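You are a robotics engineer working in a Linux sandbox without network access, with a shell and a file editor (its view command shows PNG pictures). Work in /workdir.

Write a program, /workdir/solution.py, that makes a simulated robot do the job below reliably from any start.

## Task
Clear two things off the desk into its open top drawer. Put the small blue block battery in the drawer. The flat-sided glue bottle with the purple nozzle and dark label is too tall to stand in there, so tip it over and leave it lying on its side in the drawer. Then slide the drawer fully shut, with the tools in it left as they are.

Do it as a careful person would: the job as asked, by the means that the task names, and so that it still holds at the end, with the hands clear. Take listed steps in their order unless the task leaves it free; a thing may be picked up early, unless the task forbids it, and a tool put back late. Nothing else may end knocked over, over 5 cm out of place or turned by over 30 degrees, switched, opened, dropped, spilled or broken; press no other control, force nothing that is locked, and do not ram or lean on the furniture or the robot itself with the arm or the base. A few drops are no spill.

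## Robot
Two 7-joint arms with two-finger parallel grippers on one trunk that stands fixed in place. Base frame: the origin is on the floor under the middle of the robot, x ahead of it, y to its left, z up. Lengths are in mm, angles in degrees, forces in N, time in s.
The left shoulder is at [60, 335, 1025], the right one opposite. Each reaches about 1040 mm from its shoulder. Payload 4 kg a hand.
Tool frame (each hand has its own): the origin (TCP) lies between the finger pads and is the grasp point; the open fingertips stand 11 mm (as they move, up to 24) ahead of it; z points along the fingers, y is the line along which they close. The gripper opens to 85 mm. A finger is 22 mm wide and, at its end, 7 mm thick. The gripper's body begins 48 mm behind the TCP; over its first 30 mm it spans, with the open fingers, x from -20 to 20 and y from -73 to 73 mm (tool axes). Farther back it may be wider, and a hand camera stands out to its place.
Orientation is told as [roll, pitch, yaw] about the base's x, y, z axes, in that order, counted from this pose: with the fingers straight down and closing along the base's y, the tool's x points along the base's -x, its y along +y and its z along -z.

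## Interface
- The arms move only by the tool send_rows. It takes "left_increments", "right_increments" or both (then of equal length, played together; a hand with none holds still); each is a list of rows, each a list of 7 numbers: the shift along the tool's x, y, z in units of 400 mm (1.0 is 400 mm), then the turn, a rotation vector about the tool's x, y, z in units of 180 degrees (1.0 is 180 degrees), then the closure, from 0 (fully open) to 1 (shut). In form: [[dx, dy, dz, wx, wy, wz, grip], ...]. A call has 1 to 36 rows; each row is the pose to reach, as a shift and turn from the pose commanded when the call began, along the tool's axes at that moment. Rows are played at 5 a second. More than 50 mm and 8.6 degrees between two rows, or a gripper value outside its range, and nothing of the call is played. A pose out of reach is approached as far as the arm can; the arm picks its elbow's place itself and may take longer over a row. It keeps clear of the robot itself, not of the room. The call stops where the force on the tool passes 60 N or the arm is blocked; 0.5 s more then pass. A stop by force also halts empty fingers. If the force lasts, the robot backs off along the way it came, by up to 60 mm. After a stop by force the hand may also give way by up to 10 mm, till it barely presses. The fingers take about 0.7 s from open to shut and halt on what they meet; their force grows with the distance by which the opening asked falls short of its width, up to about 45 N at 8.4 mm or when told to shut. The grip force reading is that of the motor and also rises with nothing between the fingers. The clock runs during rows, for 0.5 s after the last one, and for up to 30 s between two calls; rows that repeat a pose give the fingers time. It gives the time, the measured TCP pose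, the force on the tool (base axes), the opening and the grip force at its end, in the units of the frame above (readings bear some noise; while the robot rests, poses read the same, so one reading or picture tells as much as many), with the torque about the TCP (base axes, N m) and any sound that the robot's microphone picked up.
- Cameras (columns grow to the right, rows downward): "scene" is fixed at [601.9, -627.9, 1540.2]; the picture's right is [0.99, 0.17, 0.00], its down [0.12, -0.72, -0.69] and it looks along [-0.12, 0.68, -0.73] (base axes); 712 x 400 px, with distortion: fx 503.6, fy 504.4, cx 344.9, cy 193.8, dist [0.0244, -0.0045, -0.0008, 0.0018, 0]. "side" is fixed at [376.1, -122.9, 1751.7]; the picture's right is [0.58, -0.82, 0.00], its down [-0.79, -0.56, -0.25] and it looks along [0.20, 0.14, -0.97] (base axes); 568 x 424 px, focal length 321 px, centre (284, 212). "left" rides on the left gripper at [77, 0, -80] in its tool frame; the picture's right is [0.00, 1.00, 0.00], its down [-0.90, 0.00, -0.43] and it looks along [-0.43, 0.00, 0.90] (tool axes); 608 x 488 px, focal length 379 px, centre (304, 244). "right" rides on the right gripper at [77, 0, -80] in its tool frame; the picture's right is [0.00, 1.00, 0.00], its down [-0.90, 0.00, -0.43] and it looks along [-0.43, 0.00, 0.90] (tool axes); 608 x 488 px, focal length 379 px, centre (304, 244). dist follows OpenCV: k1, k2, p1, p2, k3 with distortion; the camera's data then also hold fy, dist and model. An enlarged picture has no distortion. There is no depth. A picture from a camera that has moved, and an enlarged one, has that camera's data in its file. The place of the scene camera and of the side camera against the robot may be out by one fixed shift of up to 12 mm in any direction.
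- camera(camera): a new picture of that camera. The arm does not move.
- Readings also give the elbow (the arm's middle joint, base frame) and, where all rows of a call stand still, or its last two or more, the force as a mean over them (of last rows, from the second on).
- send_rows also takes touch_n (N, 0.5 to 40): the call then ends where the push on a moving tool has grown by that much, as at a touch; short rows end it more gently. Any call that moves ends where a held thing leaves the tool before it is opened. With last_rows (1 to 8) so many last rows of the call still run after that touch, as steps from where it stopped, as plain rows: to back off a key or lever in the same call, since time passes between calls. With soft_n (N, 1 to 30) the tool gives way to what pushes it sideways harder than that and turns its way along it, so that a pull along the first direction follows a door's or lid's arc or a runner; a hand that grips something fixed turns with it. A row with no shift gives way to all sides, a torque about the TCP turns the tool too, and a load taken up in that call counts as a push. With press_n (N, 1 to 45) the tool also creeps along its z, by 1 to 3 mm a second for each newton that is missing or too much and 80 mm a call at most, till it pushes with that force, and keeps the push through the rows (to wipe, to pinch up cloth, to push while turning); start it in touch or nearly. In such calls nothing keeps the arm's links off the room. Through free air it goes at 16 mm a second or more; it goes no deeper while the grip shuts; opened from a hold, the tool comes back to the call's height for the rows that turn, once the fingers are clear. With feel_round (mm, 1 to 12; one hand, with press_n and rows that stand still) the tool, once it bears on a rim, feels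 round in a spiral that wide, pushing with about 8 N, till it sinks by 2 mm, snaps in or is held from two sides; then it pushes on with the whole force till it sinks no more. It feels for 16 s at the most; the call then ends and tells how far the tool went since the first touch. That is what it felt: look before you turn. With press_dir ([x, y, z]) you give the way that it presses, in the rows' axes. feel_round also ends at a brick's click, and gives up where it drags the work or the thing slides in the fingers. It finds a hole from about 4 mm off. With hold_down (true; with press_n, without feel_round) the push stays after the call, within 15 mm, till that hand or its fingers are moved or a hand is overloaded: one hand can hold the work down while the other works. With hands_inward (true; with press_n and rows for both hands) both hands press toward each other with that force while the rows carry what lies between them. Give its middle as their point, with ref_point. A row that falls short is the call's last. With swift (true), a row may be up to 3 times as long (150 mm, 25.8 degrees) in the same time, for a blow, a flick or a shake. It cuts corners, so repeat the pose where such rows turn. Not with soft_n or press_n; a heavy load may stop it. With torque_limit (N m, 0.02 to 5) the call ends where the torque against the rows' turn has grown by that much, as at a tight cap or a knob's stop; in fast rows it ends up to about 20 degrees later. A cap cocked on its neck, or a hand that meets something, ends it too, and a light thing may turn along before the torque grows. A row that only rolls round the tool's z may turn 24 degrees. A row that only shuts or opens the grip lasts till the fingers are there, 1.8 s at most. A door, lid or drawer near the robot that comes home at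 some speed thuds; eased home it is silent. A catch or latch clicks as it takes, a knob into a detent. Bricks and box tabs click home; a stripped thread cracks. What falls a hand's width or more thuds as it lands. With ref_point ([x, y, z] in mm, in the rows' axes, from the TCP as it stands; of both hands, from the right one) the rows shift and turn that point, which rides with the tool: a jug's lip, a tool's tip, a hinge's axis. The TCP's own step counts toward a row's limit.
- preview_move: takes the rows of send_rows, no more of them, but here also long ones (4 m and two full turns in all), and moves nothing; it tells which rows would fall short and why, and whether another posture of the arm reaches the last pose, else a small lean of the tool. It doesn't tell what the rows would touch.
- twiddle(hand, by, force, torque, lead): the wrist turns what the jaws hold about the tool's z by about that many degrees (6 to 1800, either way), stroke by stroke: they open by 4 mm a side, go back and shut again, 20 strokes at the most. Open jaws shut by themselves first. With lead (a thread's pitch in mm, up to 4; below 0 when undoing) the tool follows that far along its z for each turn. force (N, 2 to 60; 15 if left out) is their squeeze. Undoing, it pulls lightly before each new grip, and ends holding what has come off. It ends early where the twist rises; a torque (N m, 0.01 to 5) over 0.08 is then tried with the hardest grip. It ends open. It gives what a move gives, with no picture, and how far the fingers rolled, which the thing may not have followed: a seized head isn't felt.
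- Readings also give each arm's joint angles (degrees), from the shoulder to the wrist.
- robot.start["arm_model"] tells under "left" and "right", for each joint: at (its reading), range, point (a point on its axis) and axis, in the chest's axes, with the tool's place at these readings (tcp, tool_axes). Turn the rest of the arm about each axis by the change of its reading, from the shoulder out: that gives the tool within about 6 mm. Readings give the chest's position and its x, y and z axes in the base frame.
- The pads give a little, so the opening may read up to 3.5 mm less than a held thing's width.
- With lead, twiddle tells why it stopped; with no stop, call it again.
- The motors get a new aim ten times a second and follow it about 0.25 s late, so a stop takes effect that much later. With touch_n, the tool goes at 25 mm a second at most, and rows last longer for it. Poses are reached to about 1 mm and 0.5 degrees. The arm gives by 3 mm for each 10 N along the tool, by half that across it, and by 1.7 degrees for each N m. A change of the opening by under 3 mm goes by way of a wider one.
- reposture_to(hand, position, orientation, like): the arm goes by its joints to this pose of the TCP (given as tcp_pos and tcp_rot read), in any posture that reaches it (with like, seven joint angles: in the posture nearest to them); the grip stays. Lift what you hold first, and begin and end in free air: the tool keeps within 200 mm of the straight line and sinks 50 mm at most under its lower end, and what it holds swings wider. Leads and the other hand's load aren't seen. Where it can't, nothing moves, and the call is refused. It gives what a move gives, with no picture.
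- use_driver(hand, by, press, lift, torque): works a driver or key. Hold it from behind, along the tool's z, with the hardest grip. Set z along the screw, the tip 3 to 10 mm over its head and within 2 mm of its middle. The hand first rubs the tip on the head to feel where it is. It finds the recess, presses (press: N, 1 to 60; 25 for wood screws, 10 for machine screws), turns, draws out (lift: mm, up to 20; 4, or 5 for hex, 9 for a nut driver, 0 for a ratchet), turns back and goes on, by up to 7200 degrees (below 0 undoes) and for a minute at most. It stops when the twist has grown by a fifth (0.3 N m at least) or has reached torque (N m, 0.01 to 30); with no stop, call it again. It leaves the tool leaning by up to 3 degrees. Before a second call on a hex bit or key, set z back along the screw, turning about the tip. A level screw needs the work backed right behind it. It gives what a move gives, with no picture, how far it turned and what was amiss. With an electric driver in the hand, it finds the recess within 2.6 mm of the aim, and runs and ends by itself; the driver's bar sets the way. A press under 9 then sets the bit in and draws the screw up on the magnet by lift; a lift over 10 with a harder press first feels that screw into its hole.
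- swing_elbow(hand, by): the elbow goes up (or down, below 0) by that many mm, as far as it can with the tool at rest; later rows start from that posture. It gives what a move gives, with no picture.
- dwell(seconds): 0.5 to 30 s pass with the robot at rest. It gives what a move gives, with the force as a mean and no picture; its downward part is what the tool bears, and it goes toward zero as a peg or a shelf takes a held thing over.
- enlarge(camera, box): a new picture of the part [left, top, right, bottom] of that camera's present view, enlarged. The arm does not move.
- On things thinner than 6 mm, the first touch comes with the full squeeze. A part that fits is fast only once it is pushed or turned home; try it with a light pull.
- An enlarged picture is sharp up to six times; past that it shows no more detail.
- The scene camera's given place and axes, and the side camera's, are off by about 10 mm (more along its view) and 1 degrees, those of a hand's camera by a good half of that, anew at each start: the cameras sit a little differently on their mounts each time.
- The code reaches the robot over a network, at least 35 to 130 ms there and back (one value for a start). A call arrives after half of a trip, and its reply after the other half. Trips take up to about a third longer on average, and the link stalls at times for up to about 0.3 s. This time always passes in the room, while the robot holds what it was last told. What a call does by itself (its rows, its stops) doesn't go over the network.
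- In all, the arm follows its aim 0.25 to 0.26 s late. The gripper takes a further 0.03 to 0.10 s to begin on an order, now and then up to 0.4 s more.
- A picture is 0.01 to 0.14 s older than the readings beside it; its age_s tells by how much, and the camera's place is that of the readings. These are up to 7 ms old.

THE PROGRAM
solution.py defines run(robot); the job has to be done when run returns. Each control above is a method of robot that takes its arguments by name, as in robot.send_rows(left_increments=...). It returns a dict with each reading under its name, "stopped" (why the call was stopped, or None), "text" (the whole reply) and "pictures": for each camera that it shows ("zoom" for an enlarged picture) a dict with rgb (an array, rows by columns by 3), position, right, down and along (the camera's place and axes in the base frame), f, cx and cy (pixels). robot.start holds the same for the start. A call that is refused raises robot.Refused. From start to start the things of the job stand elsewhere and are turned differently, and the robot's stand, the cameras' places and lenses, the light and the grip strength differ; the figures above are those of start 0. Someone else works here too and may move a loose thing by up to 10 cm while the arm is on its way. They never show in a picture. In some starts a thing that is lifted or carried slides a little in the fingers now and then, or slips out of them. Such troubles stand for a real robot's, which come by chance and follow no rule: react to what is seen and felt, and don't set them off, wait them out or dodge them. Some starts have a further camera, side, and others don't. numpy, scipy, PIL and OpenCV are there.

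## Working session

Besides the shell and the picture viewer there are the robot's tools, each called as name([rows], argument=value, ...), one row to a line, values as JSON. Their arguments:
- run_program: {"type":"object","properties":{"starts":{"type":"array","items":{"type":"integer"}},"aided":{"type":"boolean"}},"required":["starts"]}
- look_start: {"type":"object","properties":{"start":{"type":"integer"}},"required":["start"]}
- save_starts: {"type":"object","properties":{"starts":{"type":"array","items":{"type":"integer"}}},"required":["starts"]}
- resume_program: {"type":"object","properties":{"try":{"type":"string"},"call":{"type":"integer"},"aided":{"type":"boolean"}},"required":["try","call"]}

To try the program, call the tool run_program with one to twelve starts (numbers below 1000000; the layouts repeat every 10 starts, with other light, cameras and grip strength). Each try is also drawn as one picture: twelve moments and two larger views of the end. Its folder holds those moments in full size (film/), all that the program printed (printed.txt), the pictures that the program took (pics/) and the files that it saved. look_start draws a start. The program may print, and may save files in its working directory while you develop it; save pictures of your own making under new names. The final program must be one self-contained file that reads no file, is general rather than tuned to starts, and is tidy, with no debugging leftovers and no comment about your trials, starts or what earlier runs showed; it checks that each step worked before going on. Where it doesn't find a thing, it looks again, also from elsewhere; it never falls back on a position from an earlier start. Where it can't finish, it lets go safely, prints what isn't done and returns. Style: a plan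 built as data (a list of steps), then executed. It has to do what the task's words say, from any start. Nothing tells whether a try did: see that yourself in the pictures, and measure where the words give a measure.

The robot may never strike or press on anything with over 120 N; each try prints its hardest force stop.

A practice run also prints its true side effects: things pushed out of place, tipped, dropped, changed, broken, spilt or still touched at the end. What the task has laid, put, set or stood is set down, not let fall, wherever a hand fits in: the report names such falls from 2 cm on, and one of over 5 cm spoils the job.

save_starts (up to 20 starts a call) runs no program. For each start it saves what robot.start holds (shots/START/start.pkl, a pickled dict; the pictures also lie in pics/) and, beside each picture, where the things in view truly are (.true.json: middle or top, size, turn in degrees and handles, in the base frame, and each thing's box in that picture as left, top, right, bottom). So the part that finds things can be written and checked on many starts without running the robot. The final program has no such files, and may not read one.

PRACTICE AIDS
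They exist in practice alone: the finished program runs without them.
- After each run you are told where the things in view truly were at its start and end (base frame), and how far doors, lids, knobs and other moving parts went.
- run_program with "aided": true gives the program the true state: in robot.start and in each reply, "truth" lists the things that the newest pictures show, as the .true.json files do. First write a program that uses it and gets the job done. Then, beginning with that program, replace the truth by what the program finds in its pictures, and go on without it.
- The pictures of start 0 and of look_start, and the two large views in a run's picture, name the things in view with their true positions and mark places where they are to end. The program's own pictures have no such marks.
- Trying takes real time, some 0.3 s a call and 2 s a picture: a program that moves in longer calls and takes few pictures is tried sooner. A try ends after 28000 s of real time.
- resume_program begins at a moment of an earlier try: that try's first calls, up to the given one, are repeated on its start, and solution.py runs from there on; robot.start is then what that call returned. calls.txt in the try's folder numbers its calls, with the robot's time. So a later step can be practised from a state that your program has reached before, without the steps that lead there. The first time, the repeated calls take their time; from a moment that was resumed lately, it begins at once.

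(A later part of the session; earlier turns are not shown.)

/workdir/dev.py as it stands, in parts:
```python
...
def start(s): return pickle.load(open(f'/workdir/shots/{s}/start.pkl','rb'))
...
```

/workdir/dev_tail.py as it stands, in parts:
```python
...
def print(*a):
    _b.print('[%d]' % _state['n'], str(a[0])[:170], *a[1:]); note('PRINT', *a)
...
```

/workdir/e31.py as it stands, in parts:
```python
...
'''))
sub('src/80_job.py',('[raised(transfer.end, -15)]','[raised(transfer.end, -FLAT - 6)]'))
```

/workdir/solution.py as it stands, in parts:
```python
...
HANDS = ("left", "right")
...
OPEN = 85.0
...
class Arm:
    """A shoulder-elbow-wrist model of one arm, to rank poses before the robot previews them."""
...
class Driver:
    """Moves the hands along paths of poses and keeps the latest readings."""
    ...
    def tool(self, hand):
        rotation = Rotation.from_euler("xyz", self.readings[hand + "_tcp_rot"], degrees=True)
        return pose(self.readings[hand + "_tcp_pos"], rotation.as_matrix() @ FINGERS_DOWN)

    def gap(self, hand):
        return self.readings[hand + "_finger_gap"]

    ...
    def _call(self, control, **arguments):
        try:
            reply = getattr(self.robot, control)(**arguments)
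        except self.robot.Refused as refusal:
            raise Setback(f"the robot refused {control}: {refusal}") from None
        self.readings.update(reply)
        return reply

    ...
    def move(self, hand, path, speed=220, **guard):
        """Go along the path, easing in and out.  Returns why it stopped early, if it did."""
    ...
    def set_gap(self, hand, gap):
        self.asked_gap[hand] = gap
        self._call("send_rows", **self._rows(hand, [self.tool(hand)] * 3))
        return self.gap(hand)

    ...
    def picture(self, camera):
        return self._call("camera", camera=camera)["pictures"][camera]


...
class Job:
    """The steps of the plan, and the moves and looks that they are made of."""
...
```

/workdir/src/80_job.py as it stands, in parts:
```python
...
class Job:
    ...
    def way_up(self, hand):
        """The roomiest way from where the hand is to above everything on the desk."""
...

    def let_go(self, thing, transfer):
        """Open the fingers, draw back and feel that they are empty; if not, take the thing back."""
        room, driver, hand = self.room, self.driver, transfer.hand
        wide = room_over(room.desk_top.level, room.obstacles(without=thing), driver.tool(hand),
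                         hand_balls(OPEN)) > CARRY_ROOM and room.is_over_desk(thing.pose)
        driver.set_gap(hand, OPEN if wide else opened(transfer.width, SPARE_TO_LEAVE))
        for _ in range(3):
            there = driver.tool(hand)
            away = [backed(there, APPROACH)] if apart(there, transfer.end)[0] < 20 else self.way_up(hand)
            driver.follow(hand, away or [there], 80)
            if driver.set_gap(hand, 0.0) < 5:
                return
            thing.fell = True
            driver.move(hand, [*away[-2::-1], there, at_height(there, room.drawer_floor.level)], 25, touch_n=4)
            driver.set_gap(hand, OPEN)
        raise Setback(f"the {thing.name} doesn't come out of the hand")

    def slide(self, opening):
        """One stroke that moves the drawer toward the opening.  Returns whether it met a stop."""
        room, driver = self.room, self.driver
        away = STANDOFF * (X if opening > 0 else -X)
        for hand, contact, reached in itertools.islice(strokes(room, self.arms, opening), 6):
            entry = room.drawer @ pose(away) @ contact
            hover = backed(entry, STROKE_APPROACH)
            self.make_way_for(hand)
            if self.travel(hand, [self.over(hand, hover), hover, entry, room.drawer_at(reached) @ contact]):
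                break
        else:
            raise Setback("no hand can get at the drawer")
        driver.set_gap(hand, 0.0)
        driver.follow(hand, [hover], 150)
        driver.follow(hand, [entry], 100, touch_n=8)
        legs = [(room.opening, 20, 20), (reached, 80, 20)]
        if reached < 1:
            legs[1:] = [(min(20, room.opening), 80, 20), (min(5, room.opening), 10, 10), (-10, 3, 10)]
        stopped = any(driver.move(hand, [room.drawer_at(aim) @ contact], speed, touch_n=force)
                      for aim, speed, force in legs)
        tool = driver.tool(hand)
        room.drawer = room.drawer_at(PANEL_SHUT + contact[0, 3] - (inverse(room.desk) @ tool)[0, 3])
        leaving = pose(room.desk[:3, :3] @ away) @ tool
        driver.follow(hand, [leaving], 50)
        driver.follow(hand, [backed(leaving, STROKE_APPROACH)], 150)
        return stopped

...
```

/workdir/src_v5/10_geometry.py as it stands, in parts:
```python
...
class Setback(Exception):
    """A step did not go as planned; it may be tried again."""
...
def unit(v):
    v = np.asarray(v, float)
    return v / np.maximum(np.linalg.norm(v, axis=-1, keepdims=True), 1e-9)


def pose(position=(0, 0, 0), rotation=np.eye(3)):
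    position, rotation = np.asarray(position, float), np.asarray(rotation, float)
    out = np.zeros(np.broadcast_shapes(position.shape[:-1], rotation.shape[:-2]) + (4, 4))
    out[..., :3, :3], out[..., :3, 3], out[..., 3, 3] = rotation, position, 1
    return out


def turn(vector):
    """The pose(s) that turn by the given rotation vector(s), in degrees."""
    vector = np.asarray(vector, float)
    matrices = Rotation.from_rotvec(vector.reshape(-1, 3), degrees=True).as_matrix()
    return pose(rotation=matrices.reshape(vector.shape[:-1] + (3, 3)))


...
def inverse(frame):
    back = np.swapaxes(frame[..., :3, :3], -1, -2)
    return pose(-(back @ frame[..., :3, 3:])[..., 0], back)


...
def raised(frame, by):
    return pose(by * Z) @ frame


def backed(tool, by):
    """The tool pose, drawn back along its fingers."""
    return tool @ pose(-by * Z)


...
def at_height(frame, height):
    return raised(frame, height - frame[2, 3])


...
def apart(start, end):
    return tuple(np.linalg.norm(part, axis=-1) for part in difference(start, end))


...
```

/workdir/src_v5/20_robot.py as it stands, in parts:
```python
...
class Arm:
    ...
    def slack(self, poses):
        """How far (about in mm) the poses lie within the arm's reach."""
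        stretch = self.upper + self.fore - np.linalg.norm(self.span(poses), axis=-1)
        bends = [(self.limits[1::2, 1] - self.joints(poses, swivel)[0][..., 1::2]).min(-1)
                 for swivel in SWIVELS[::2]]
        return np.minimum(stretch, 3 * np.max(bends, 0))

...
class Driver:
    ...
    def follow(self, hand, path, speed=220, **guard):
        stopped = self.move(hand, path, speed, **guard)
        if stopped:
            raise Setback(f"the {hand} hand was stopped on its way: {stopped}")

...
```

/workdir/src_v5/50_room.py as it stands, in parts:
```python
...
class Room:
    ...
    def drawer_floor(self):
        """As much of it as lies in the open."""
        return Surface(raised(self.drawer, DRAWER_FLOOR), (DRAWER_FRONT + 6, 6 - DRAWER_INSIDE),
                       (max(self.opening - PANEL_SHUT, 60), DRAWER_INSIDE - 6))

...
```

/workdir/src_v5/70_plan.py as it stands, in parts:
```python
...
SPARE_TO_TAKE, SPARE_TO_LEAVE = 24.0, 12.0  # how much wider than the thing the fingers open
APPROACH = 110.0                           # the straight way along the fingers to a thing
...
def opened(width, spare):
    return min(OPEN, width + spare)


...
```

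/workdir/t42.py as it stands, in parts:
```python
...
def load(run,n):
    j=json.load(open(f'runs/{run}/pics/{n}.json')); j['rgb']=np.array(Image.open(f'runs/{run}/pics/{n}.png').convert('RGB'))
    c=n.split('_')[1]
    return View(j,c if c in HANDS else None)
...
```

View /workdir/viz/m031.png

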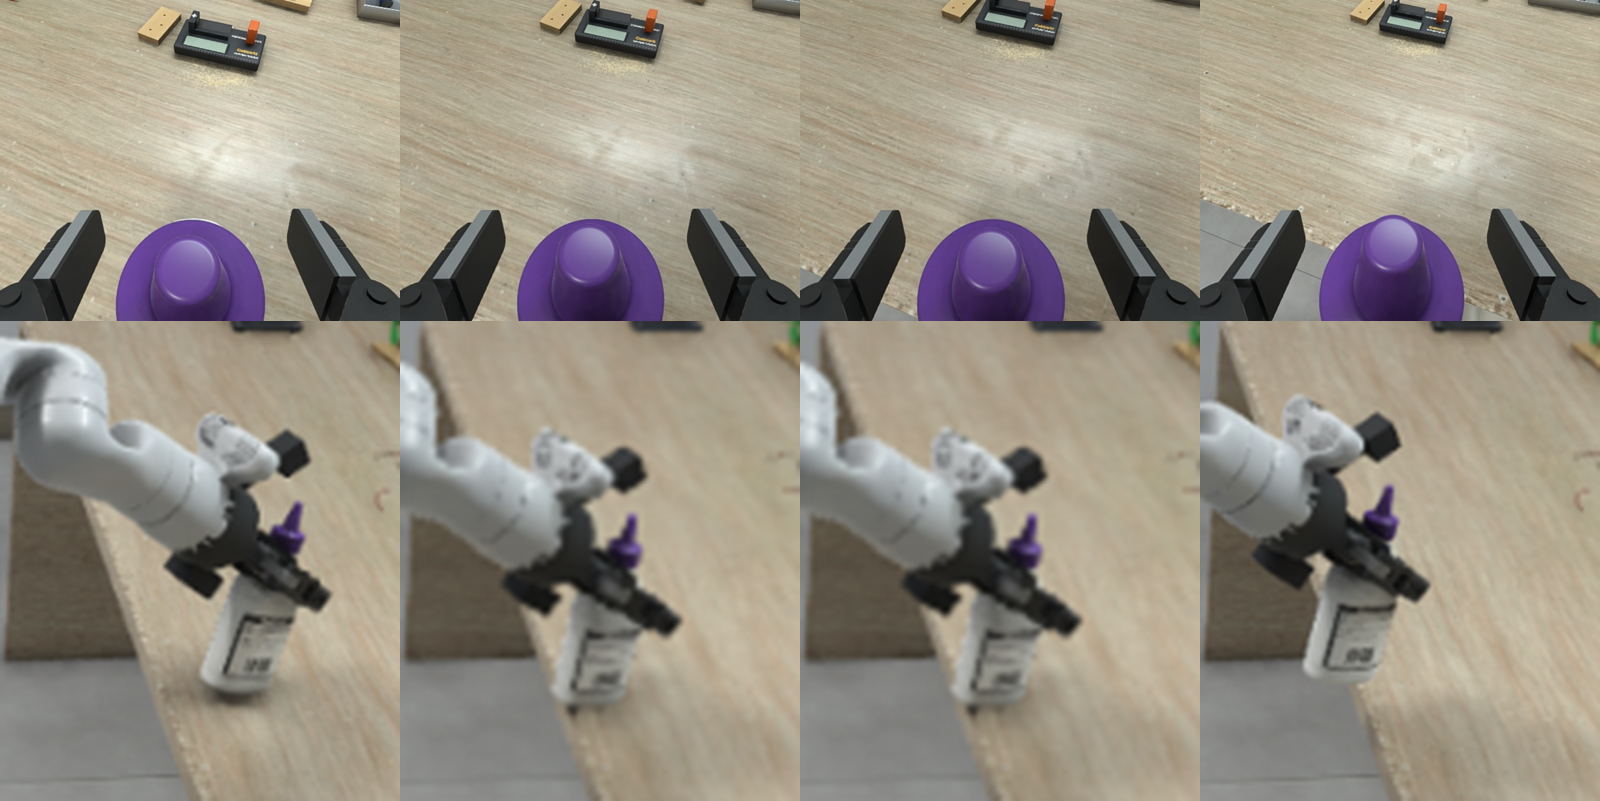

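```bash
cd /workdir; sed -n 1,75p src/10_geometry.py; cat > dev_resume.py <<'E'

def run(robot):
    d = Driver.__new__(Driver); d.robot = robot; d.readings = dict(robot.start); d.asked_gap = {'left': 30.0, 'right': 85.0}
    h = 'left'
    def tell(s):
        d._call('dwell', seconds=1.0)
        print(s, np.round(d.tool(h)[:3, 3]), np.round(d.tool(h)[:3, 2], 2), 'gap', d.gap(h), 'F', d.readings[h + '_wrist_force'])
    tell('begin')
    d.set_gap(h, OPEN); tell('open')
    here = d.tool(h)
    pivot = pose((20, 0, -45))
    for s in (10, 20, 30, 40):
        print(d.move(h, [here @ pivot @ turn(-s * Y) @ inverse(pivot)], 30)); tell('pitch %d' % s); d.picture(h)
    back = -unit(here[:3, 2] * (1, 1, 0))
    print(d.move(h, [pose(50 * back) @ d.tool(h), pose(50 * back + 80 * Z) @ d.tool(h)], 50)); tell('away'); d.picture(h)
    d.set_gap(h, 0.0); tell('shut')
E
cat src/[0-9]*.py dev_resume.py > solution.py
```

```text
"""Put the block battery and the glue bottle (lying) into the desk drawer, then shut it.

Lengths are in mm, angles in degrees, forces in N.  Poses are 4 x 4 matrices in the base frame.
The desk frame stands on the desk top's front edge, over the middle of the drawer, with x pointing
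into the desk and z up.
"""
import itertools
from collections import namedtuple
from dataclasses import dataclass
from functools import lru_cache, partial

import cv2
import numpy as np
from scipy import ndimage
from scipy.optimize import least_squares
from scipy.spatial.transform import Rotation

HANDS = ("left", "right")
X, Y, Z = np.eye(3)


class Setback(Exception):
    """A step did not go as planned; it may be tried again."""


# ---------------------------------------------------------------------------------- geometry

def unit(v):
    v = np.asarray(v, float)
    return v / np.maximum(np.linalg.norm(v, axis=-1, keepdims=True), 1e-9)


def pose(position=(0, 0, 0), rotation=np.eye(3)):
    position, rotation = np.asarray(position, float), np.asarray(rotation, float)
    out = np.zeros(np.broadcast_shapes(position.shape[:-1], rotation.shape[:-2]) + (4, 4))
    out[..., :3, :3], out[..., :3, 3], out[..., 3, 3] = rotation, position, 1
    return out


def turn(vector):
    """The pose(s) that turn by the given rotation vector(s), in degrees."""
    vector = np.asarray(vector, float)
    matrices = Rotation.from_rotvec(vector.reshape(-1, 3), degrees=True).as_matrix()
    return pose(rotation=matrices.reshape(vector.shape[:-1] + (3, 3)))


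def yawed(angles):
    return turn(np.asarray(angles, float)[..., None] * Z)


def facing(position, z_axis, x_hint):
    z_axis = unit(z_axis)
    y_axis = unit(np.cross(z_axis, x_hint))
    return pose(position, np.stack([np.cross(y_axis, z_axis), y_axis, z_axis], -1))


def inverse(frame):
    back = np.swapaxes(frame[..., :3, :3], -1, -2)
    return pose(-(back @ frame[..., :3, 3:])[..., 0], back)


def carried(frame, points):
    """Points (n x 3) of the given frame(s), told in the outer frame."""
    return points @ np.swapaxes(frame[..., :3, :3], -1, -2) + frame[..., None, :3, 3]


def raised(frame, by):
    return pose(by * Z) @ frame


def backed(tool, by):
    """The tool pose, drawn back along its fingers."""
    return tool @ pose(-by * Z)
```

resume_program(try="027_start410", call=124)

```text
start 410: the program ran to its end; ended at 352 s after 20 calls; force stops 0; side effects: none; picture: runs/032_start410/film.png
truly, at the start (base frame, mm): block battery middle [701.0, 167.0, 774.0], turned -126.0 degrees; top desk drawer floor top [640.0, -170.0, 594.0], turned -90.0 degrees; glue bottle middle [861.0, 250.0, 837.0], turned 162.0 degrees; top desk drawer middle [643.0, -170.0, 621.0], slid to 300.0 (shut 0.0, open 380.0)
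truly, at the end (base frame, mm): block battery middle [465.0, -223.0, 618.0], turned 150.0 degrees; top desk drawer floor top [569.0, -170.0, 594.0], turned -90.0 degrees; glue bottle middle [759.0, 118.0, 837.0], turned -160.0 degrees; top desk drawer middle [572.0, -170.0, 621.0], slid to 371.3 (shut 0.0, open 380.0); tester slider middle [1017.0, 146.0, 773.0], slid to -0.0 (shut 0.0, open 14.0); battery tester middle [1005.0, 177.0, 764.0], turned -87.0 degrees; drilled plywood offcut middle [1015.0, 256.0, 754.0], turned -8.0 degrees; microfibre cloth middle [842.0, -232.0, 753.0]; pencil middle [689.0, -160.0, 598.0], turned -85.0 degrees; sponge middle [1030.0, -160.0, 766.0]
truly, parts that move: top desk drawer slides from 0 (shut) to 380 (open) mm: 300 at the start, 300 to 371.3 on the way, 371.3 at the end; tester slider slides from 0 (shut) to 14 (open) mm: -0 at the start, -0 to -0 on the way, -0 at the end
begin [801. 133. 849.] [ 0.73  0.26 -0.63] gap 40.2 F [-0.1, 0.4, -3.4]
open [802. 133. 848.] [ 0.74  0.26 -0.63] gap 85.0 F [-0.1, -0.4, -2.2]
None
pitch 10 [794. 130. 844.] [ 0.62  0.22 -0.75] gap 85.0 F [0.3, -0.9, -2.8]
None
pitch 20 [787. 127. 845.] [ 0.49  0.16 -0.86] gap 85.0 F [-1.0, 0.6, 3.1]
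None
pitch 30 [779. 124. 844.] [ 0.35  0.11 -0.93] gap 85.0 F [-0.5, -1.0, 3.3]
None
pitch 40 [770. 123. 843.] [ 0.19  0.05 -0.98] gap 85.0 F [-0.5, -0.9, 3.0]
None
away [723. 105. 922.] [ 0.19  0.05 -0.98] gap 85.0 F [-0.4, 0.0, -0.7]
shut [723. 105. 922.] [ 0.19  0.05 -0.98] gap 0.1 F [-0.2, 0.0, 0.1]
```

```bash
cd /workdir; python - <<'E'
from sub import sub
s=open('src/80_job.py').read()
a=s.index('    def let_go(self'); b=s.index('    def slide(self')
new='''    def let_go(self, thing, transfer):
        """Open the fingers, draw back and feel that they are empty; if not, go down and try again."""
        driver, hand = self.driver, transfer.hand
        driver.set_gap(hand, opened(transfer.width, SPARE_TO_LEAVE))
        there = driver.tool(hand)
        away = [backed(there, APPROACH)] if apart(there, transfer.end)[0] < 20 else self.way_up(hand)
        driver.follow(hand, away or [there], 80)
        down = [*away[-2::-1], there, at_height(there, self.room.drawer_floor.level)]
        for _ in range(3):
            if driver.set_gap(hand, 0.0) < 5:
                return
            print(f"the {thing.name} is caught in the hand")
            thing.fell = True
            driver.move(hand, down, 25, touch_n=4)
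            self.unhook(hand)
        if driver.set_gap(hand, 0.0) >= 5:
            raise Setback(f"the {thing.name} doesn't come out of the hand")

    def unhook(self, hand):
        """Tip the open hand down, and off a thing that hangs on the palm's upper edge."""
        driver = self.driver
        driver.set_gap(hand, OPEN)
        tool = driver.tool(hand)
        side = np.sign(tool[2, 0])
        edge = pose((20 * side, 0, -45))
        angles = np.linspace(0, np.degrees(np.arccos(-tool[2, 2])) - 10, 9)
        tipping = tool @ edge @ turn(-side * angles[:, None] * Y) @ inverse(edge)
        tipped = tipping[max(np.count_nonzero(self.arms[hand].slack(tipping) > 0) - 1, 0)]
        clear = pose(-50 * side * unit(tool[:3, 0] * (1, 1, 0))) @ tipped
        driver.move(hand, [tipped, clear], 30, touch_n=15)
        driver.move(hand, [raised(driver.tool(hand), APPROACH)], 60)

'''
open('src/80_job.py','w').write(s[:a]+new+s[b:])
E
cat lint.py | head -30; cat build.sh; cat dev_tail.py
```

```text
import ast,glob,re,collections
src=''.join(open(f).read() for f in sorted(glob.glob('src/[0-9]*.py'))); tree=ast.parse(src)
words=collections.Counter(re.findall(r'[A-Za-z_]\w*',src))
for n in ast.walk(tree):
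    if isinstance(n,(ast.FunctionDef,ast.ClassDef)) and words[n.name]<2: print('unused def',n.name)
    if isinstance(n,ast.Name) and isinstance(n.ctx,ast.Store) and words[n.id]<2: print('unused',n.id)
    if isinstance(n,ast.alias) and words[n.asname or n.name]<2: print('unused import',n.name)
    if isinstance(n,ast.FunctionDef):
        loads={m.id for m in ast.walk(n) if isinstance(m,ast.Name) and isinstance(m.ctx,ast.Load)}
        st={m.id for m in ast.walk(n) if isinstance(m,ast.Name) and isinstance(m.ctx,ast.Store)}|{a.arg for a in n.args.args}
        for x in st-loads-{'_','self','_spread'}: print('unused local',n.name,x)
L=src.split('\n')
for i,l in enumerate(L):
    if len(l)>110: print('long',i+1,len(l),l.strip()[:50])
    if l.startswith('# ----') and (L[i-1] or L[i-2] or not L[i-3] or L[i+1]): print('spacing',i+1,l[-12:])
    if l!=l.rstrip(): print('trailing',i+1)
print(len(L),'lines')
cd /workdir; cat src/[0-9]*.py dev_tail.py > solution.py; python -m pyflakes solution.py 2>/dev/null; python -c "import solution"


np.set_printoptions(precision=1, suppress=True, linewidth=200)
import pickle as _pk, sys as _sys, builtins as _b, time as _time
_rec = []
_state = {'n': 0}
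def note(*a):
    with open('log.txt', 'a') as f: _b.print('[%d]' % _state['n'], *a, file=f)
def print(*a):
    _b.print('[%d]' % _state['n'], str(a[0])[:170], *a[1:]); note('PRINT', *a)
_call0 = Driver._call
def _call1(self, control, **k):
    try:
        r = _call0(self, control, **k)
    except Setback as e:
        note('REFUSED', control, e); raise
    _state['n'] += 1
    f = _sys._getframe(1); names = []
    while f and len(names) < 5:
        if f.f_code.co_name != '_w': names.append(f.f_code.co_name)
        f = f.f_back
    with open('replies.txt', 'a') as o: _b.print('[%d]' % _state['n'], control, '<'.join(names), {a: (b if 'incre' not in a else len(b)) for a, b in k.items()}, '\n   ', r.get('text', '').replace('\n', ' | '), file=o)
    return r
Driver._call = _call1
def _snap2(self, hand):
    pic = self.driver.picture(hand)
    view = View(pic, hand, self.driver.gap(hand)); view.correct(self.errors[hand])
    f = _sys._getframe(1); hold = None
    if f.f_code.co_name == 'has_slid': hold = f.f_locals['thing'].name, f.f_locals['transfer'].grasp
    _rec.append(dict(pic=dict(pic), hand=hand, gap=self.driver.gap(hand), tag=f.f_code.co_name, tool=self.driver.tool(hand), t=self.driver.readings['t'], n=_state['n'],
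                     poses=[t.pose for t in self.room.things], hold=hold, desk=self.room.desk, drawer=self.room.drawer))
    _state['job'] = self
    return view
Job.snap = _snap2
def _after(owner, name, fn):
    f0 = owner[name] if isinstance(owner, dict) else getattr(owner, name)
    def _w(*a, **k):
        r = f0(*a, **k)
        try: fn(r, *a, **k)
        except Exception as e: note('hook error', name, repr(e))
        return r
    if isinstance(owner, dict): owner[name] = _w
    else: setattr(owner, name, _w)
_G = globals()
def _p(P): return None if P is None else (np.round(P[:3, 3], 1), np.round(P[:3, 2], 2) * 10)
_after(_G, 'mounting_errors', lambda r, v: note('doubts', np.round(list(r[1].values()), 2) * 10))
_after(_G, 'find_desk', lambda r, v, rough: note('desk', rough, r[0][:3, 3], r[1][:3, 3], 'q %.2f' % r[2]))
_after(_G, 'locate', lambda r, t, v, s: note('locate', t.name, len(v), '%.2f' % r[1], *(_p(r[0]) or ()), t.pose is not None and r[0] is not None and np.round(apart(t.pose, r[0]), 1)))
def _conf(r, j, t, v):
    _, seen, whole = t.outline.evidence(t.pose[None], v, 1.5)[:, 0]
    found, fit = t.outline.fitted(t.pose, [v], (3, 3, 0, 0, 0, 4))
    note('  confirm', t.name, 'seen %.2f' % (seen / whole), 'sight', j.room.in_sight(t, v.eye), 'fit %.2f' % fit, 'colour', colour_share(t, found, [v]), np.round(apart(t.pose, found), 1))
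_after(Job, 'confirm', _conf)
def _tr(j, t): return '%s w%.0f grasp %s %s cam %.1f goal %s %s lift %.0f' % (t.hand, t.width, np.round(t.grasp[:3, 3]), np.round(t.grasp[:3, 2], 1), t.grasp[2, 0], np.round((inverse(j.room.desk) @ t.goal)[:3, 3]), np.round((inverse(j.room.desk) @ t.goal)[:3, 2], 1), t.route[0][2, 3] - 750)
_after(Job, 'take', lambda r, j, t, ts: note('took', t.name, r and (_tr(j, r), j.driver.gap(r.hand), j.driver.readings[r.hand + '_finger_force'])))
_after(Job, 'has_slid', lambda r, j, t, tr: note('  slid', r, np.round(np.r_[difference(j.driver.tool(tr.hand) @ inverse(tr.grasp), t.pose)], 1), 'gap', j.driver.gap(tr.hand)))
_after(Job, 'reroute', lambda r, j, t, tr, g: note('reroute', r, _tr(j, tr), len(tr.route)))
_after(Job, 'lower', lambda r, j, t, tr: note('lowered', np.round(j.driver.tool(tr.hand)[:3, 3] - tr.end[:3, 3], 1)))
_after(Job, 'deliver', lambda r, j, t, tr: note('delivered', t.name, 'fell', t.fell, *_p(t.pose)))
_after(Job, 'slide', lambda r, j, o: note('slid drawer', r, '%.1f' % j.room.opening))
_after(Job, 'widen', lambda r, j: note('widened %.1f' % j.room.opening, 'best bottle room %.1f' % (100 / drawer_spots(j.room, j.bottle)[1].min())))
_after(Driver, 'reposture', lambda r, d, h, t, l: note('  reposture', h, r))
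_run = run
def run(robot):
    _state['n'] = 0; _rec.clear(); t0 = _time.process_time()
    try: _run(robot)
    finally:
        j = _state.get('job')
        note('cpu', round(_time.process_time() - t0), 't', j and j.driver.readings['t'])
        _pk.dump(dict(rec=_rec, errors=j and j.errors), open('rec.pkl', 'wb'))
```

```bash
cd /workdir; python lint.py; cat > dev_resume.py <<'E'

def run(robot):
    import pickle, types
    base = pickle.load(open('/workdir/shots/0/start.pkl', 'rb'))
    d = Driver.__new__(Driver); d.robot = robot; d.readings = dict(robot.start); d.asked_gap = {'left': 30.0, 'right': 85.0}
    d.arms = {h: Arm(h, base) for h in HANDS}
    h = 'left'
    j = Job.__new__(Job); j.driver = d; j.arms = d.arms
    j.room = types.SimpleNamespace(drawer_floor=types.SimpleNamespace(level=594.0))
    tr = types.SimpleNamespace(hand=h, width=42.0, end=d.tool(h))
    thing = types.SimpleNamespace(name='bottle', fell=False)
    m0 = d.move
    def mv(*a, **k):
        r = m0(*a, **k); print('move', r and r[:30], np.round(d.tool(h)[:3, 3]), np.round(d.tool(h)[:3, 2], 2), d.gap(h), d.readings[h + '_wrist_force']); return r
    d.move = mv
    j.let_go(thing, tr)
    print(thing.fell, d.gap(h))
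E
cat src/[0-9]*.py dev_resume.py > solution.py
```

```text
unused def run
1794 lines
```

resume_program(try="027_start410", call=124)

```text
start 410: the program ran to its end; ended at 348 s after 8 calls; force stops 0; side effects: none; picture: runs/033_start410/film.png
truly, at the start (base frame, mm): block battery middle [701.0, 167.0, 774.0], turned -126.0 degrees; top desk drawer floor top [640.0, -170.0, 594.0], turned -90.0 degrees; glue bottle middle [861.0, 250.0, 837.0], turned 162.0 degrees; top desk drawer middle [643.0, -170.0, 621.0], slid to 300.0 (shut 0.0, open 380.0)
truly, at the end (base frame, mm): block battery middle [465.0, -223.0, 618.0], turned 150.0 degrees; top desk drawer floor top [569.0, -170.0, 594.0], turned -90.0 degrees; glue bottle middle [757.0, 115.0, 837.0], turned -160.0 degrees; top desk drawer middle [572.0, -170.0, 621.0], slid to 371.3 (shut 0.0, open 380.0); tester slider middle [1017.0, 146.0, 773.0], slid to -0.0 (shut 0.0, open 14.0); battery tester middle [1005.0, 177.0, 764.0], turned -87.0 degrees; drilled plywood offcut middle [1015.0, 256.0, 754.0], turned -8.0 degrees; microfibre cloth middle [842.0, -232.0, 753.0]; pencil middle [689.0, -160.0, 598.0], turned -85.0 degrees; sponge middle [1030.0, -160.0, 766.0]
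truly, parts that move: top desk drawer slides from 0 (shut) to 380 (open) mm: 300 at the start, 300 to 371.3 on the way, 371.3 at the end; tester slider slides from 0 (shut) to 14 (open) mm: -0 at the start, -0 to -0 on the way, -0 at the end
move None [720. 105. 916.] [ 0.74  0.26 -0.62] 54.3 [-0.7, -0.7, -2.9]
the bottle is caught in the hand
move stopped in row 26 (left hand): [802. 133. 848.] [ 0.74  0.26 -0.63] 40.5 [0.7, -0.2, 1.2]
move None [723. 103. 845.] [ 0.17  0.04 -0.98] 84.7 [-0.3, -0.1, 0.1]
move None [723. 103. 955.] [ 0.17  0.04 -0.98] 84.7 [0.1, 0.2, 0.0]
True 0.0
```

```bash
cd /workdir; sh build.sh
```

```text
(no output)
```

run_program(starts=[410,405])

```text
start 410: the program ran to its end; ended at 599 s after 227 calls; force stops 0; side effects: none; picture: runs/034_start410/film.png
truly, at the start (base frame, mm): block battery middle [701.0, 167.0, 774.0], turned -126.0 degrees; top desk drawer floor top [640.0, -170.0, 594.0], turned -90.0 degrees; glue bottle middle [861.0, 250.0, 837.0], turned 162.0 degrees; top desk drawer middle [643.0, -170.0, 621.0], slid to 300.0 (shut 0.0, open 380.0)
truly, at the end (base frame, mm): block battery middle [897.0, -42.0, 618.0], turned -90.0 degrees; glue bottle middle [968.0, -101.0, 615.0], turned 11.0 degrees; top desk drawer middle [943.0, -170.0, 621.0], slid to -0.0 (shut 0.0, open 380.0)
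truly, parts that move: top desk drawer slides from 0 (shut) to 380 (open) mm: 300 at the start, -0 to 370.6 on the way, -0 at the end; tester slider slides from 0 (shut) to 14 (open) mm: -0 at the start, -0 to -0 on the way, -0 at the end; sprung jaw slides from 0 (shut) to 3 (open) mm: -0 at the start, -0 to -0 on the way, -0 at the end; connector lever seven turns from 0 (shut) to 16 (open) degrees: -0 at the start, -0 to -0 on the way, -0 at the end; connector lever five turns from 0 (shut) to 16 (open) degrees: -0 at the start, -0 to -0 on the way, -0 at the end; connector lever eight turns from 0 (shut) to 16 (open) degrees: -0 at the start, -0 to -0 on the way, -0 at the end; connector lever six turns from 0 (shut) to 16 (open) degrees: -0 at the start, -0 to -0 on the way, -0 at the end; middle desk drawer slides from 0 (shut) to 380 (open) mm: 0 at the start, 0 to 0 on the way, 0 at the end
[77] carrying the battery: the right hand was stopped on its way: stopped in row 15 (right hand): the held thing left the tool; the commanded pose is now the measured one
[225] Done.

start 405: the program ran to its end; ended at 492 s after 187 calls; force stops 0; side effects: none; picture: runs/034_start405/film.png
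truly, at the start (base frame, mm): block battery middle [778.0, 143.0, 774.0], turned -95.0 degrees; top desk drawer floor top [590.0, -120.0, 594.0], turned -90.0 degrees; glue bottle middle [813.0, 291.0, 837.0], turned -3.0 degrees; top desk drawer middle [593.0, -120.0, 621.0], slid to 300.0 (shut 0.0, open 380.0); insulating tape middle [460.0, 0.0, 603.0], turned -90.0 degrees
truly, at the end (base frame, mm): block battery middle [869.0, -251.0, 618.0], turned -180.0 degrees; glue bottle middle [932.0, -50.0, 615.0], turned -30.0 degrees; top desk drawer middle [893.0, -120.0, 621.0], slid to -0.0 (shut 0.0, open 380.0)
truly, parts that move: top desk drawer slides from 0 (shut) to 380 (open) mm: 300 at the start, -0 to 368 on the way, -0 at the end; tester slider slides from 0 (shut) to 14 (open) mm: -0 at the start, -0 to -0 on the way, -0 at the end; sprung jaw slides from 0 (shut) to 3 (open) mm: -0 at the start, -0 to -0 on the way, -0 at the end; connector lever seven turns from 0 (shut) to 16 (open) degrees: -0 at the start, -0 to -0 on the way, -0 at the end; connector lever five turns from 0 (shut) to 16 (open) degrees: -0 at the start, -0 to -0 on the way, -0 at the end; connector lever eight turns from 0 (shut) to 16 (open) degrees: -0 at the start, -0 to -0 on the way, -0 at the end; middle desk drawer slides from 0 (shut) to 380 (open) mm: 0 at the start, 0 to 0 on the way, 0 at the end
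[187] Done.
```

```bash
cd /workdir; for s in 410 405; do echo == $s; grep -E "took|slid |reroute|lowered|delivered|PRINT|cpu" runs/034_start$s/log.txt | cut -c1-220; done; cat src/60_look.py
```

```text
== 410
[46] slid drawer False 369.6
[75] took battery ('right w18 grasp [-6.  0. 10.] [ 0.5  0.  -0.9] cam -0.5 goal [-163.  128. -133.] [0. 0. 1.] lift 81', 17.4, 29.1)
[76]   slid False [0. 0. 0. 0. 0. 0.] gap 17.4
[77] PRINT carrying the battery: the right hand was stopped on its way: stopped in row 15 (right hand): the held thing left the tool; the commanded pose is now the measured one
[82] delivered battery fell True [748.5 -84.9 773.9] [-0.1  0.  10. ]
[107] took battery ('right w18 grasp [-6.  0. 10.] [ 0.5  0.  -0.9] cam -0.5 goal [-163.  128. -133.] [0. 0. 1.] lift 81', 17.6, 28.9)
[108]   slid False [0. 0. 0. 0. 0. 0.] gap 17.6
[109]   slid False [0. 0. 0. 0. 0. 0.] gap 17.6
[110]   slid False [0. 0. 0. 0. 0. 0.] gap 17.6
[111] lowered [ 0.5 -0.5 -0.7]
[115] delivered battery fell False [526.9 -43.1 617.9] [-0.  -0.1 10. ]
[123] took glue bottle None
[137] took glue bottle ('left w42 grasp [ 8. -0.  4.] [-0.9  0.  -0.5] cam 0.9 goal [125. 300.  60.] [0. 0. 1.] lift 85', 41.8, 28.8)
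[139]   slid False [-1.1 -0.  -1.6 -0.4  0.2  0. ] gap 41.8
[141]   slid True [  5.7  -2.9 -21.   -6.6  -0.8  -0.1] gap 43.4
[142] reroute True left w42 grasp [ 2. -0. 26.] [-0.9  0.1 -0.5] cam 0.9 goal [125. 300.  60.] [0. 0. 1.] lift 122 1
[144]   slid False [ 0.4  0.8 -0.5  1.5 -0.1  0. ] gap 42.7
[145] lowered [ 1.3 -1.7 -0.4]
[149] delivered glue bottle fell False [816.  126.9 810.9] [ 0.  0. 10.]
[171] took glue bottle ('right w66 grasp [  0.   4. -11.] [-0.  -0.9 -0.4] cam 0.9 goal [ -97.   94. -135.] [ 0.2 -1.   0. ] lift 70', 65.2, 28.5)
[173]   slid False [ 0.  -1.4 -1.5  0.1  0.  -0. ] gap 65.2
[175]   slid False [-0.  -2.  -1.8  0.2 -0.3  0. ] gap 65.2
[177]   slid False [-0.1 -1.9 -1.8  0.1 -0.6  0. ] gap 65.2
[178] lowered [ 0.1  0.3 -0.5]
[182] delivered glue bottle fell False [592.5 -76.5 616.4] [ 2.  -9.8 -0. ]
[203] slid drawer False 50.7
[222] slid drawer True -1.2
[225] PRINT Done.
[225] cpu 142 t 599.2
== 405
[43] slid drawer False 368.7
[69] took battery ('left w26 grasp [ 0.  3. 11.] [-0.  -0.3 -1. ] cam -0.3 goal [-140. -132. -133.] [0. 0. 1.] lift 81', 26.5, 44.6)
[70]   slid False [0. 0. 0. 0. 0. 0.] gap 26.5
[71]   slid False [0. 0. 0. 0. 0. 0.] gap 26.5
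[72]   slid False [0. 0. 0. 0. 0. 0.] gap 26.5
[73] lowered [-0.   0.5  2.4]
[77] delivered battery fell False [ 500.7 -251.5  616.1] [ 0. -0. 10.]
[86] took glue bottle None
[100] took glue bottle ('left w42 grasp [-8.  0.  4.] [ 0.9  0.  -0.5] cam 0.9 goal [125. 150.  60.] [0. 0. 1.] lift 84', 41.2, 44.5)
[102]   slid False [-1.3  0.1 -1.2  1.2 -0.5  0. ] gap 41.2
[104]   slid True [ 6.8  0.1 -1.7  0.9 -4.8 -0.1] gap 41.2
[105] reroute True left w42 grasp [-14.   0.   7.] [ 0.8 -0.  -0.6] cam 0.8 goal [125. 150.  60.] [0. 0. 1.] lift 102 1
[107]   slid False [ 0.3 -0.  -0.2 -0.1 -0.1 -0. ] gap 41.2
[108] lowered [ 0.1 -0.   1. ]
[112] delivered glue bottle fell False [765.9  30.  809.2] [-0.  0. 10.]
[132] took glue bottle ('left w66 grasp [  0.   4. -11.] [-0.  -1.  -0.1] cam 1.0 goal [ -94.   98. -135.] [ 0.2 -1.   0. ] lift 68', 65.2, 44.9)
[134]   slid True [ -0.    1.1 -22.3   0.3   0.2   0. ] gap 64.8
[135] reroute True left w66 grasp [ 0.  3. 11.] [ 0.  -1.  -0.1] cam 1.0 goal [ -78.   74. -135.] [-0.8  0.6  0. ] lift 90 10
[137]   slid False [-0.   0.2  0.5  0.1  0.   0. ] gap 64.8
[139]   slid True [ -3.6  -1.6 -24.5  -0.2   5.4  -0. ] gap 65.5
[140] reroute True left w66 grasp [ 0.  4. 36.] [ 0.  -1.  -0.1] cam 1.0 goal [ -62.   94. -135.] [-0.5 -0.9  0. ] lift 68 10
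[142]   slid False [-0.  -0.9  0.3 -0.1  0.   0. ] gap 65.5
[144]   slid False [ 0.2 -2.1 -0.1 -0.8 -0.4 -0. ] gap 65.5
[146]   slid False [ 0.3 -1.8  0.  -1.2 -0.5 -0. ] gap 65.5
[147] lowered [ 0.5 -0.4 -1.5]
[151] delivered glue bottle fell False [578.8 -25.8 614.8] [-5.  -8.7 -0.1]
[170] slid drawer False 49.1
[184] slid drawer True 0.6
[187] PRINT Done.
[187] cpu 152 t 492.3

# ------------------------------------------------------------------------------------ seeing

HIGH = 290.0                               # over the desk, where a hand is clear of all that stands there
TINT = 0.12                                # the strength from which a colour counts as showing


def viewpoints(target, distances, tilts=(5, 20, 35, 50)):
    """Tool poses from which the hand camera looks at the target."""
    distance, tilt, side, roll = grid(distances, tilts, range(0, 360, 30), range(0, 360, 30)).T
    camera = pose(target) @ yawed(side) @ turn((180 - tilt)[:, None] * Y) @ yawed(roll - side)
    camera = camera @ pose(-distance[:, None] * Z) @ turn(-5 * X)
    return camera @ inverse(CAMERA_MOUNT)


def find_desk(views, rough):
    """The desk and drawer frames and how well the drawer's outline fits, searched from scratch."""
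    edge, front = desk_edge_outline(), drawer_outline()
    yaw, distance = grid(np.arange(-80, 81, 2.5), np.arange(300, 1000, 12)).T
    lines = yawed(yaw) @ pose(np.c_[distance, 0 * yaw - 150, 0 * yaw + DESK_HEIGHT])
    offsets = pose(grid(np.arange(-370, 60, 10), np.arange(-700, 800, 12), [0]))
    fronts = np.array([front.fitted(guess, views, (6, 15, 0, 0, 0, 2), guess[:3, :3])[0]
                       for line in edge.peaks(lines, views, 14)      # the desk's edge or the drawer's front
                       for guess in front.peaks(line @ offsets, views, 7)])
    drawer = fronts[front.score(fronts, views, 5).argmax()]
    drawer, quality = front.fitted(drawer, views, (2, 3, 0 if rough else 3, 0, 0, 0.4), drawer[:3, :3])
    edges = drawer @ pose(grid(np.arange(80, 380, 2), [0], [0]))
    desk = edges[edge.score(edges, views, 6 if rough else 3).argmax()]
    desk, _ = edge.fitted(desk, views, (2, 0, 0, 0, 0, 0), desk[:3, :3])
    return desk, drawer, quality


def colour_share(thing, frame, views):
    """How much of the thing's colour shows where it should at this pose; None if that is out of sight."""
    samples = [view.sample(carried(frame, thing.core)) for view in views]
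    coloured = np.concatenate([colours[shows, thing.colour] > TINT for colours, shows in samples])
    return min(1, coloured.mean() / 0.55) if len(coloured) > len(thing.core) / 3 else None


def certainty(thing, frame, views):
    """How well the views bear out the thing at this pose, by its outline and its colour."""
    steps, seen, whole = sum(thing.outline.evidence(frame[None], view, 1.5) for view in views)[:, 0]
    due = whole * min(0.6, 1.5 / len(views))
    return steps / max(seen, due, 1) * (colour_share(thing, frame, views) or 0)


def resting_guesses(thing, views, surfaces):
    """A few rough poses of the thing on the surfaces, from the patches of its colour."""
    guesses = []
    for view in views:
        patches = view.blobs(thing.colour, TINT + 0.02)
        for (pixel, area), surface, rest in itertools.product(patches, surfaces, thing.rests):
            landmark = carried(rest, thing.core).mean(0)
            spot = view.at_level(pixel, surface.level + landmark[2])
            size = np.sqrt(area) * np.linalg.norm(spot - view.eye) / view.focal[0]
            overhang = 30 + np.hypot(*landmark[:2])
            if 12 < size < 60 and surface.holds(spot, -overhang):
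                guesses.append(pose(spot) @ yawed(np.arange(0, 360, 18)) @ pose(-landmark) @ rest)
    scores = [thing.outline.score(turned, views, 4) for turned in guesses]
    distinct = []
    for k in np.argsort([-score.max() for score in scores])[:5]:
        guess = guesses[k][scores[k].argmax()]
        if not any(np.less(apart(guess, other), (8, 20)).all() for other in distinct):
            distinct.append(guess)
    return distinct


def locate(thing, views, surfaces):
    """The pose of the thing on one of the surfaces that best fits the views, and its certainty."""
    fits = [thing.outline.fitted(guess, views, (5, 5, 0, 0, 0, 14), rounds=4)[0]
            for guess in resting_guesses(thing, views, surfaces)]
    if not fits:
        return None, 0.0
    rough = max(fits, key=lambda fit: certainty(thing, fit, views))
    landmark = pose(carried(rough, thing.core).mean(0))
    swung = landmark @ yawed(np.arange(-18, 19)) @ inverse(landmark) @ rough
    starts = [poses[thing.outline.score(poses, views, 1.5).argmax()]
              for poses in swung @ yawed(thing.sides)[:, None]]
    found, _ = max((thing.outline.fitted(start, views, (1.5, 1.5, 0, 0, 0, 3), rounds=5) for start in starts),
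                   key=lambda fit: fit[1])
    return found, certainty(thing, found, views)


def locate_askew(thing, views, surfaces):
    """The same for a thing that may lie on, or lean against, something else."""
    flat, sure = locate(thing, views, surfaces)
    if flat is None:
        return None, 0.0
    rough, _ = max((thing.outline.fitted(raised(flat, by), views, (6, 6, 8, 16, 16, 10), rounds=10)
                    for by in (0, 15)), key=lambda fit: fit[1])
    askew, _ = thing.outline.fitted(rough, views, (1.5, 1.5, 2, 5, 5, 4))
    surer = certainty(thing, askew, views)
    return (askew, surer) if surer > sure + 0.07 else (flat, sure)


def tint_overlap(thing, frames, view):
    """For each pose: how well the thing's tinted parts cover what shows its colour, up to 1."""
    shows = view.open[::2, ::2]
    seen = (view.colours[::2, ::2, thing.colour] > TINT) & shows
    overlaps = []
    for parts in zip(*(view.project(carried(frames, part))[..., ::-1] / 2 for part in thing.tinted)):
        mask = np.zeros(seen.shape, np.uint8)
        for part in parts:
            fill_hull(mask, part)
        mask = (mask > 0) & shows
        overlaps.append(np.count_nonzero(mask & seen) / (np.count_nonzero(mask | seen) + 0.03 * seen.size))
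    return np.array(overlaps)


def held_pose(thing, view, tool, grasp):
    """The pose of the held thing, which may have slid and swung between the pads, if it is in sight."""
    def merit(frames, _spread=None):
        shift, spin = apart(tool, frames @ grasp)
        likeness = tint_overlap(thing, frames, view) + thing.outline.score(frames, [view], 1.5)
        return likeness - 0.003 * shift - 0.016 * spin

    expected = tool @ inverse(grasp)
    pads = facing(tool[:3, 3], expected[:3, 2], np.cross(tool[:3, 1], expected[:3, 2]))
    across, along, skew, pitch = grid(range(-16, 17, 4), range(-42, 10, 3), (-16, -8, 0, 8, 16),
                                      (-14, -7, 0, 7, 14)).T[..., None]
    guesses = pads @ turn(skew * X + pitch * Y) @ pose(across * X + along * Z) @ inverse(pads) @ expected
    fits = np.array([searched(merit, guess, (2, 0, 2, 2, 2, 0), pads, 7)
                     for guess in (expected, *guesses[np.argsort(-merit(guesses))[:2]])])
    merits = merit(fits)
    return fits[merits.argmax()] if merits.max() > 0.35 else expected
```

View /workdir/runs/034_start410/film.png

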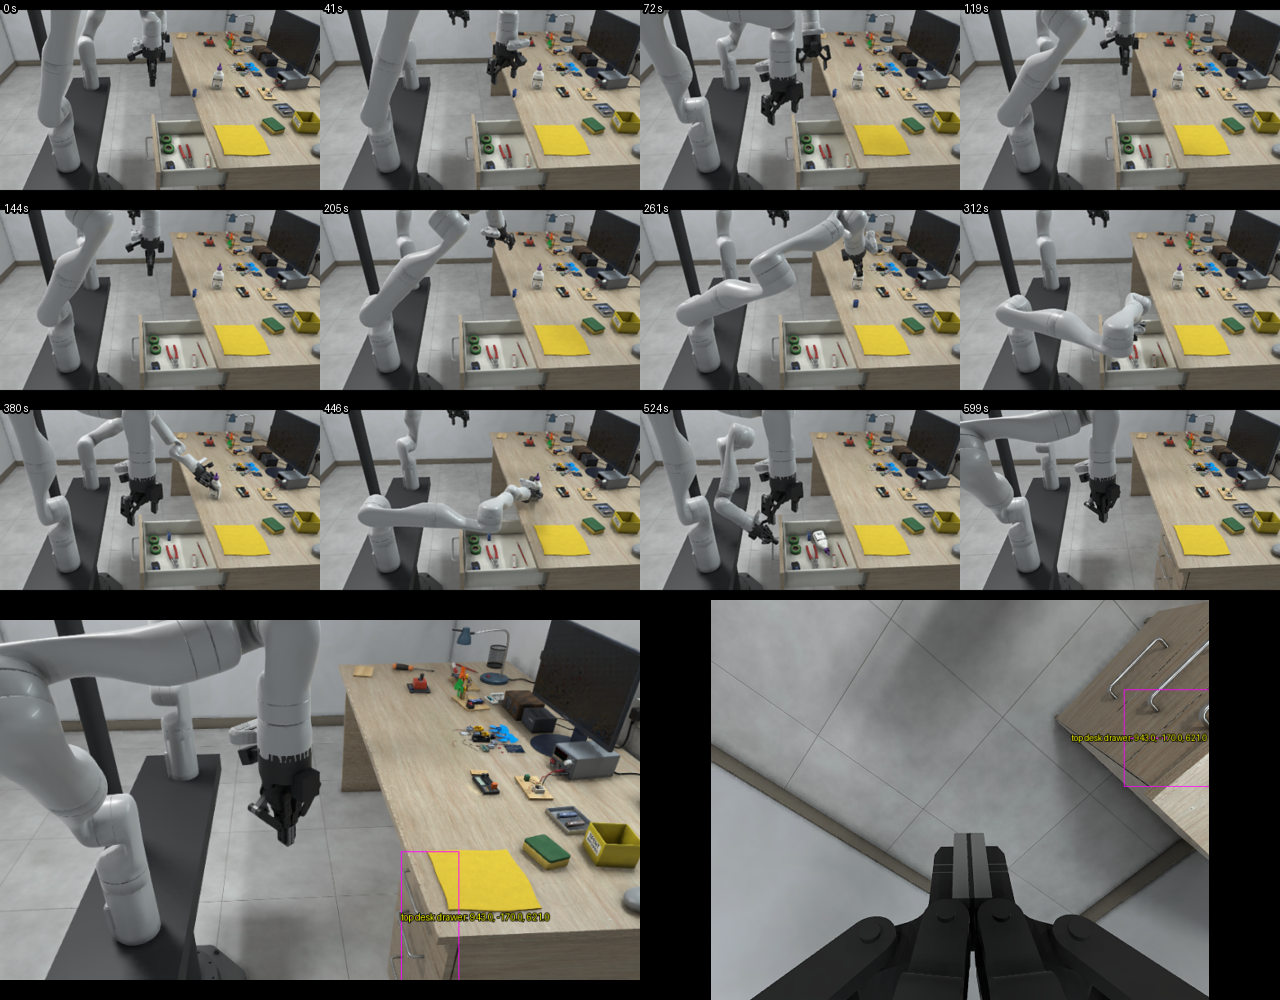

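```bash
cd /workdir; cat src/[0-9]*.py > solution.py; cp solution.py final_v6.py; rm -rf src_v6; cp -r src src_v6; md5sum solution.py; python -c "import solution"; python lint.py; grep -n -i -E "open\(|pickle|truth|debug|start [0-9]|trial|todo" solution.py; grep -n "print(" solution.py
```

```text
3f4a408109b9185a62da72051504f1cb  solution.py
unused def run
1794 lines
698:def footprint(points):
707:        masks[levels] = masks.get(levels, 0) | footprint(points)
1077:    blocked = 1 - footprint(carried(surface.frame, rim))
1094:    cells = np.argwhere(distance_map(footprint(solid)) <= margin)
1611:                print(f"carrying the {thing.name}: {setback}")
1636:            print(f"the {thing.name} is caught in the hand")
1772:            print(f"{step.title}: {setback}")
1793:    print("Not done: " + "; ".join(step.title for step in undone) if undone else "Done.")
```

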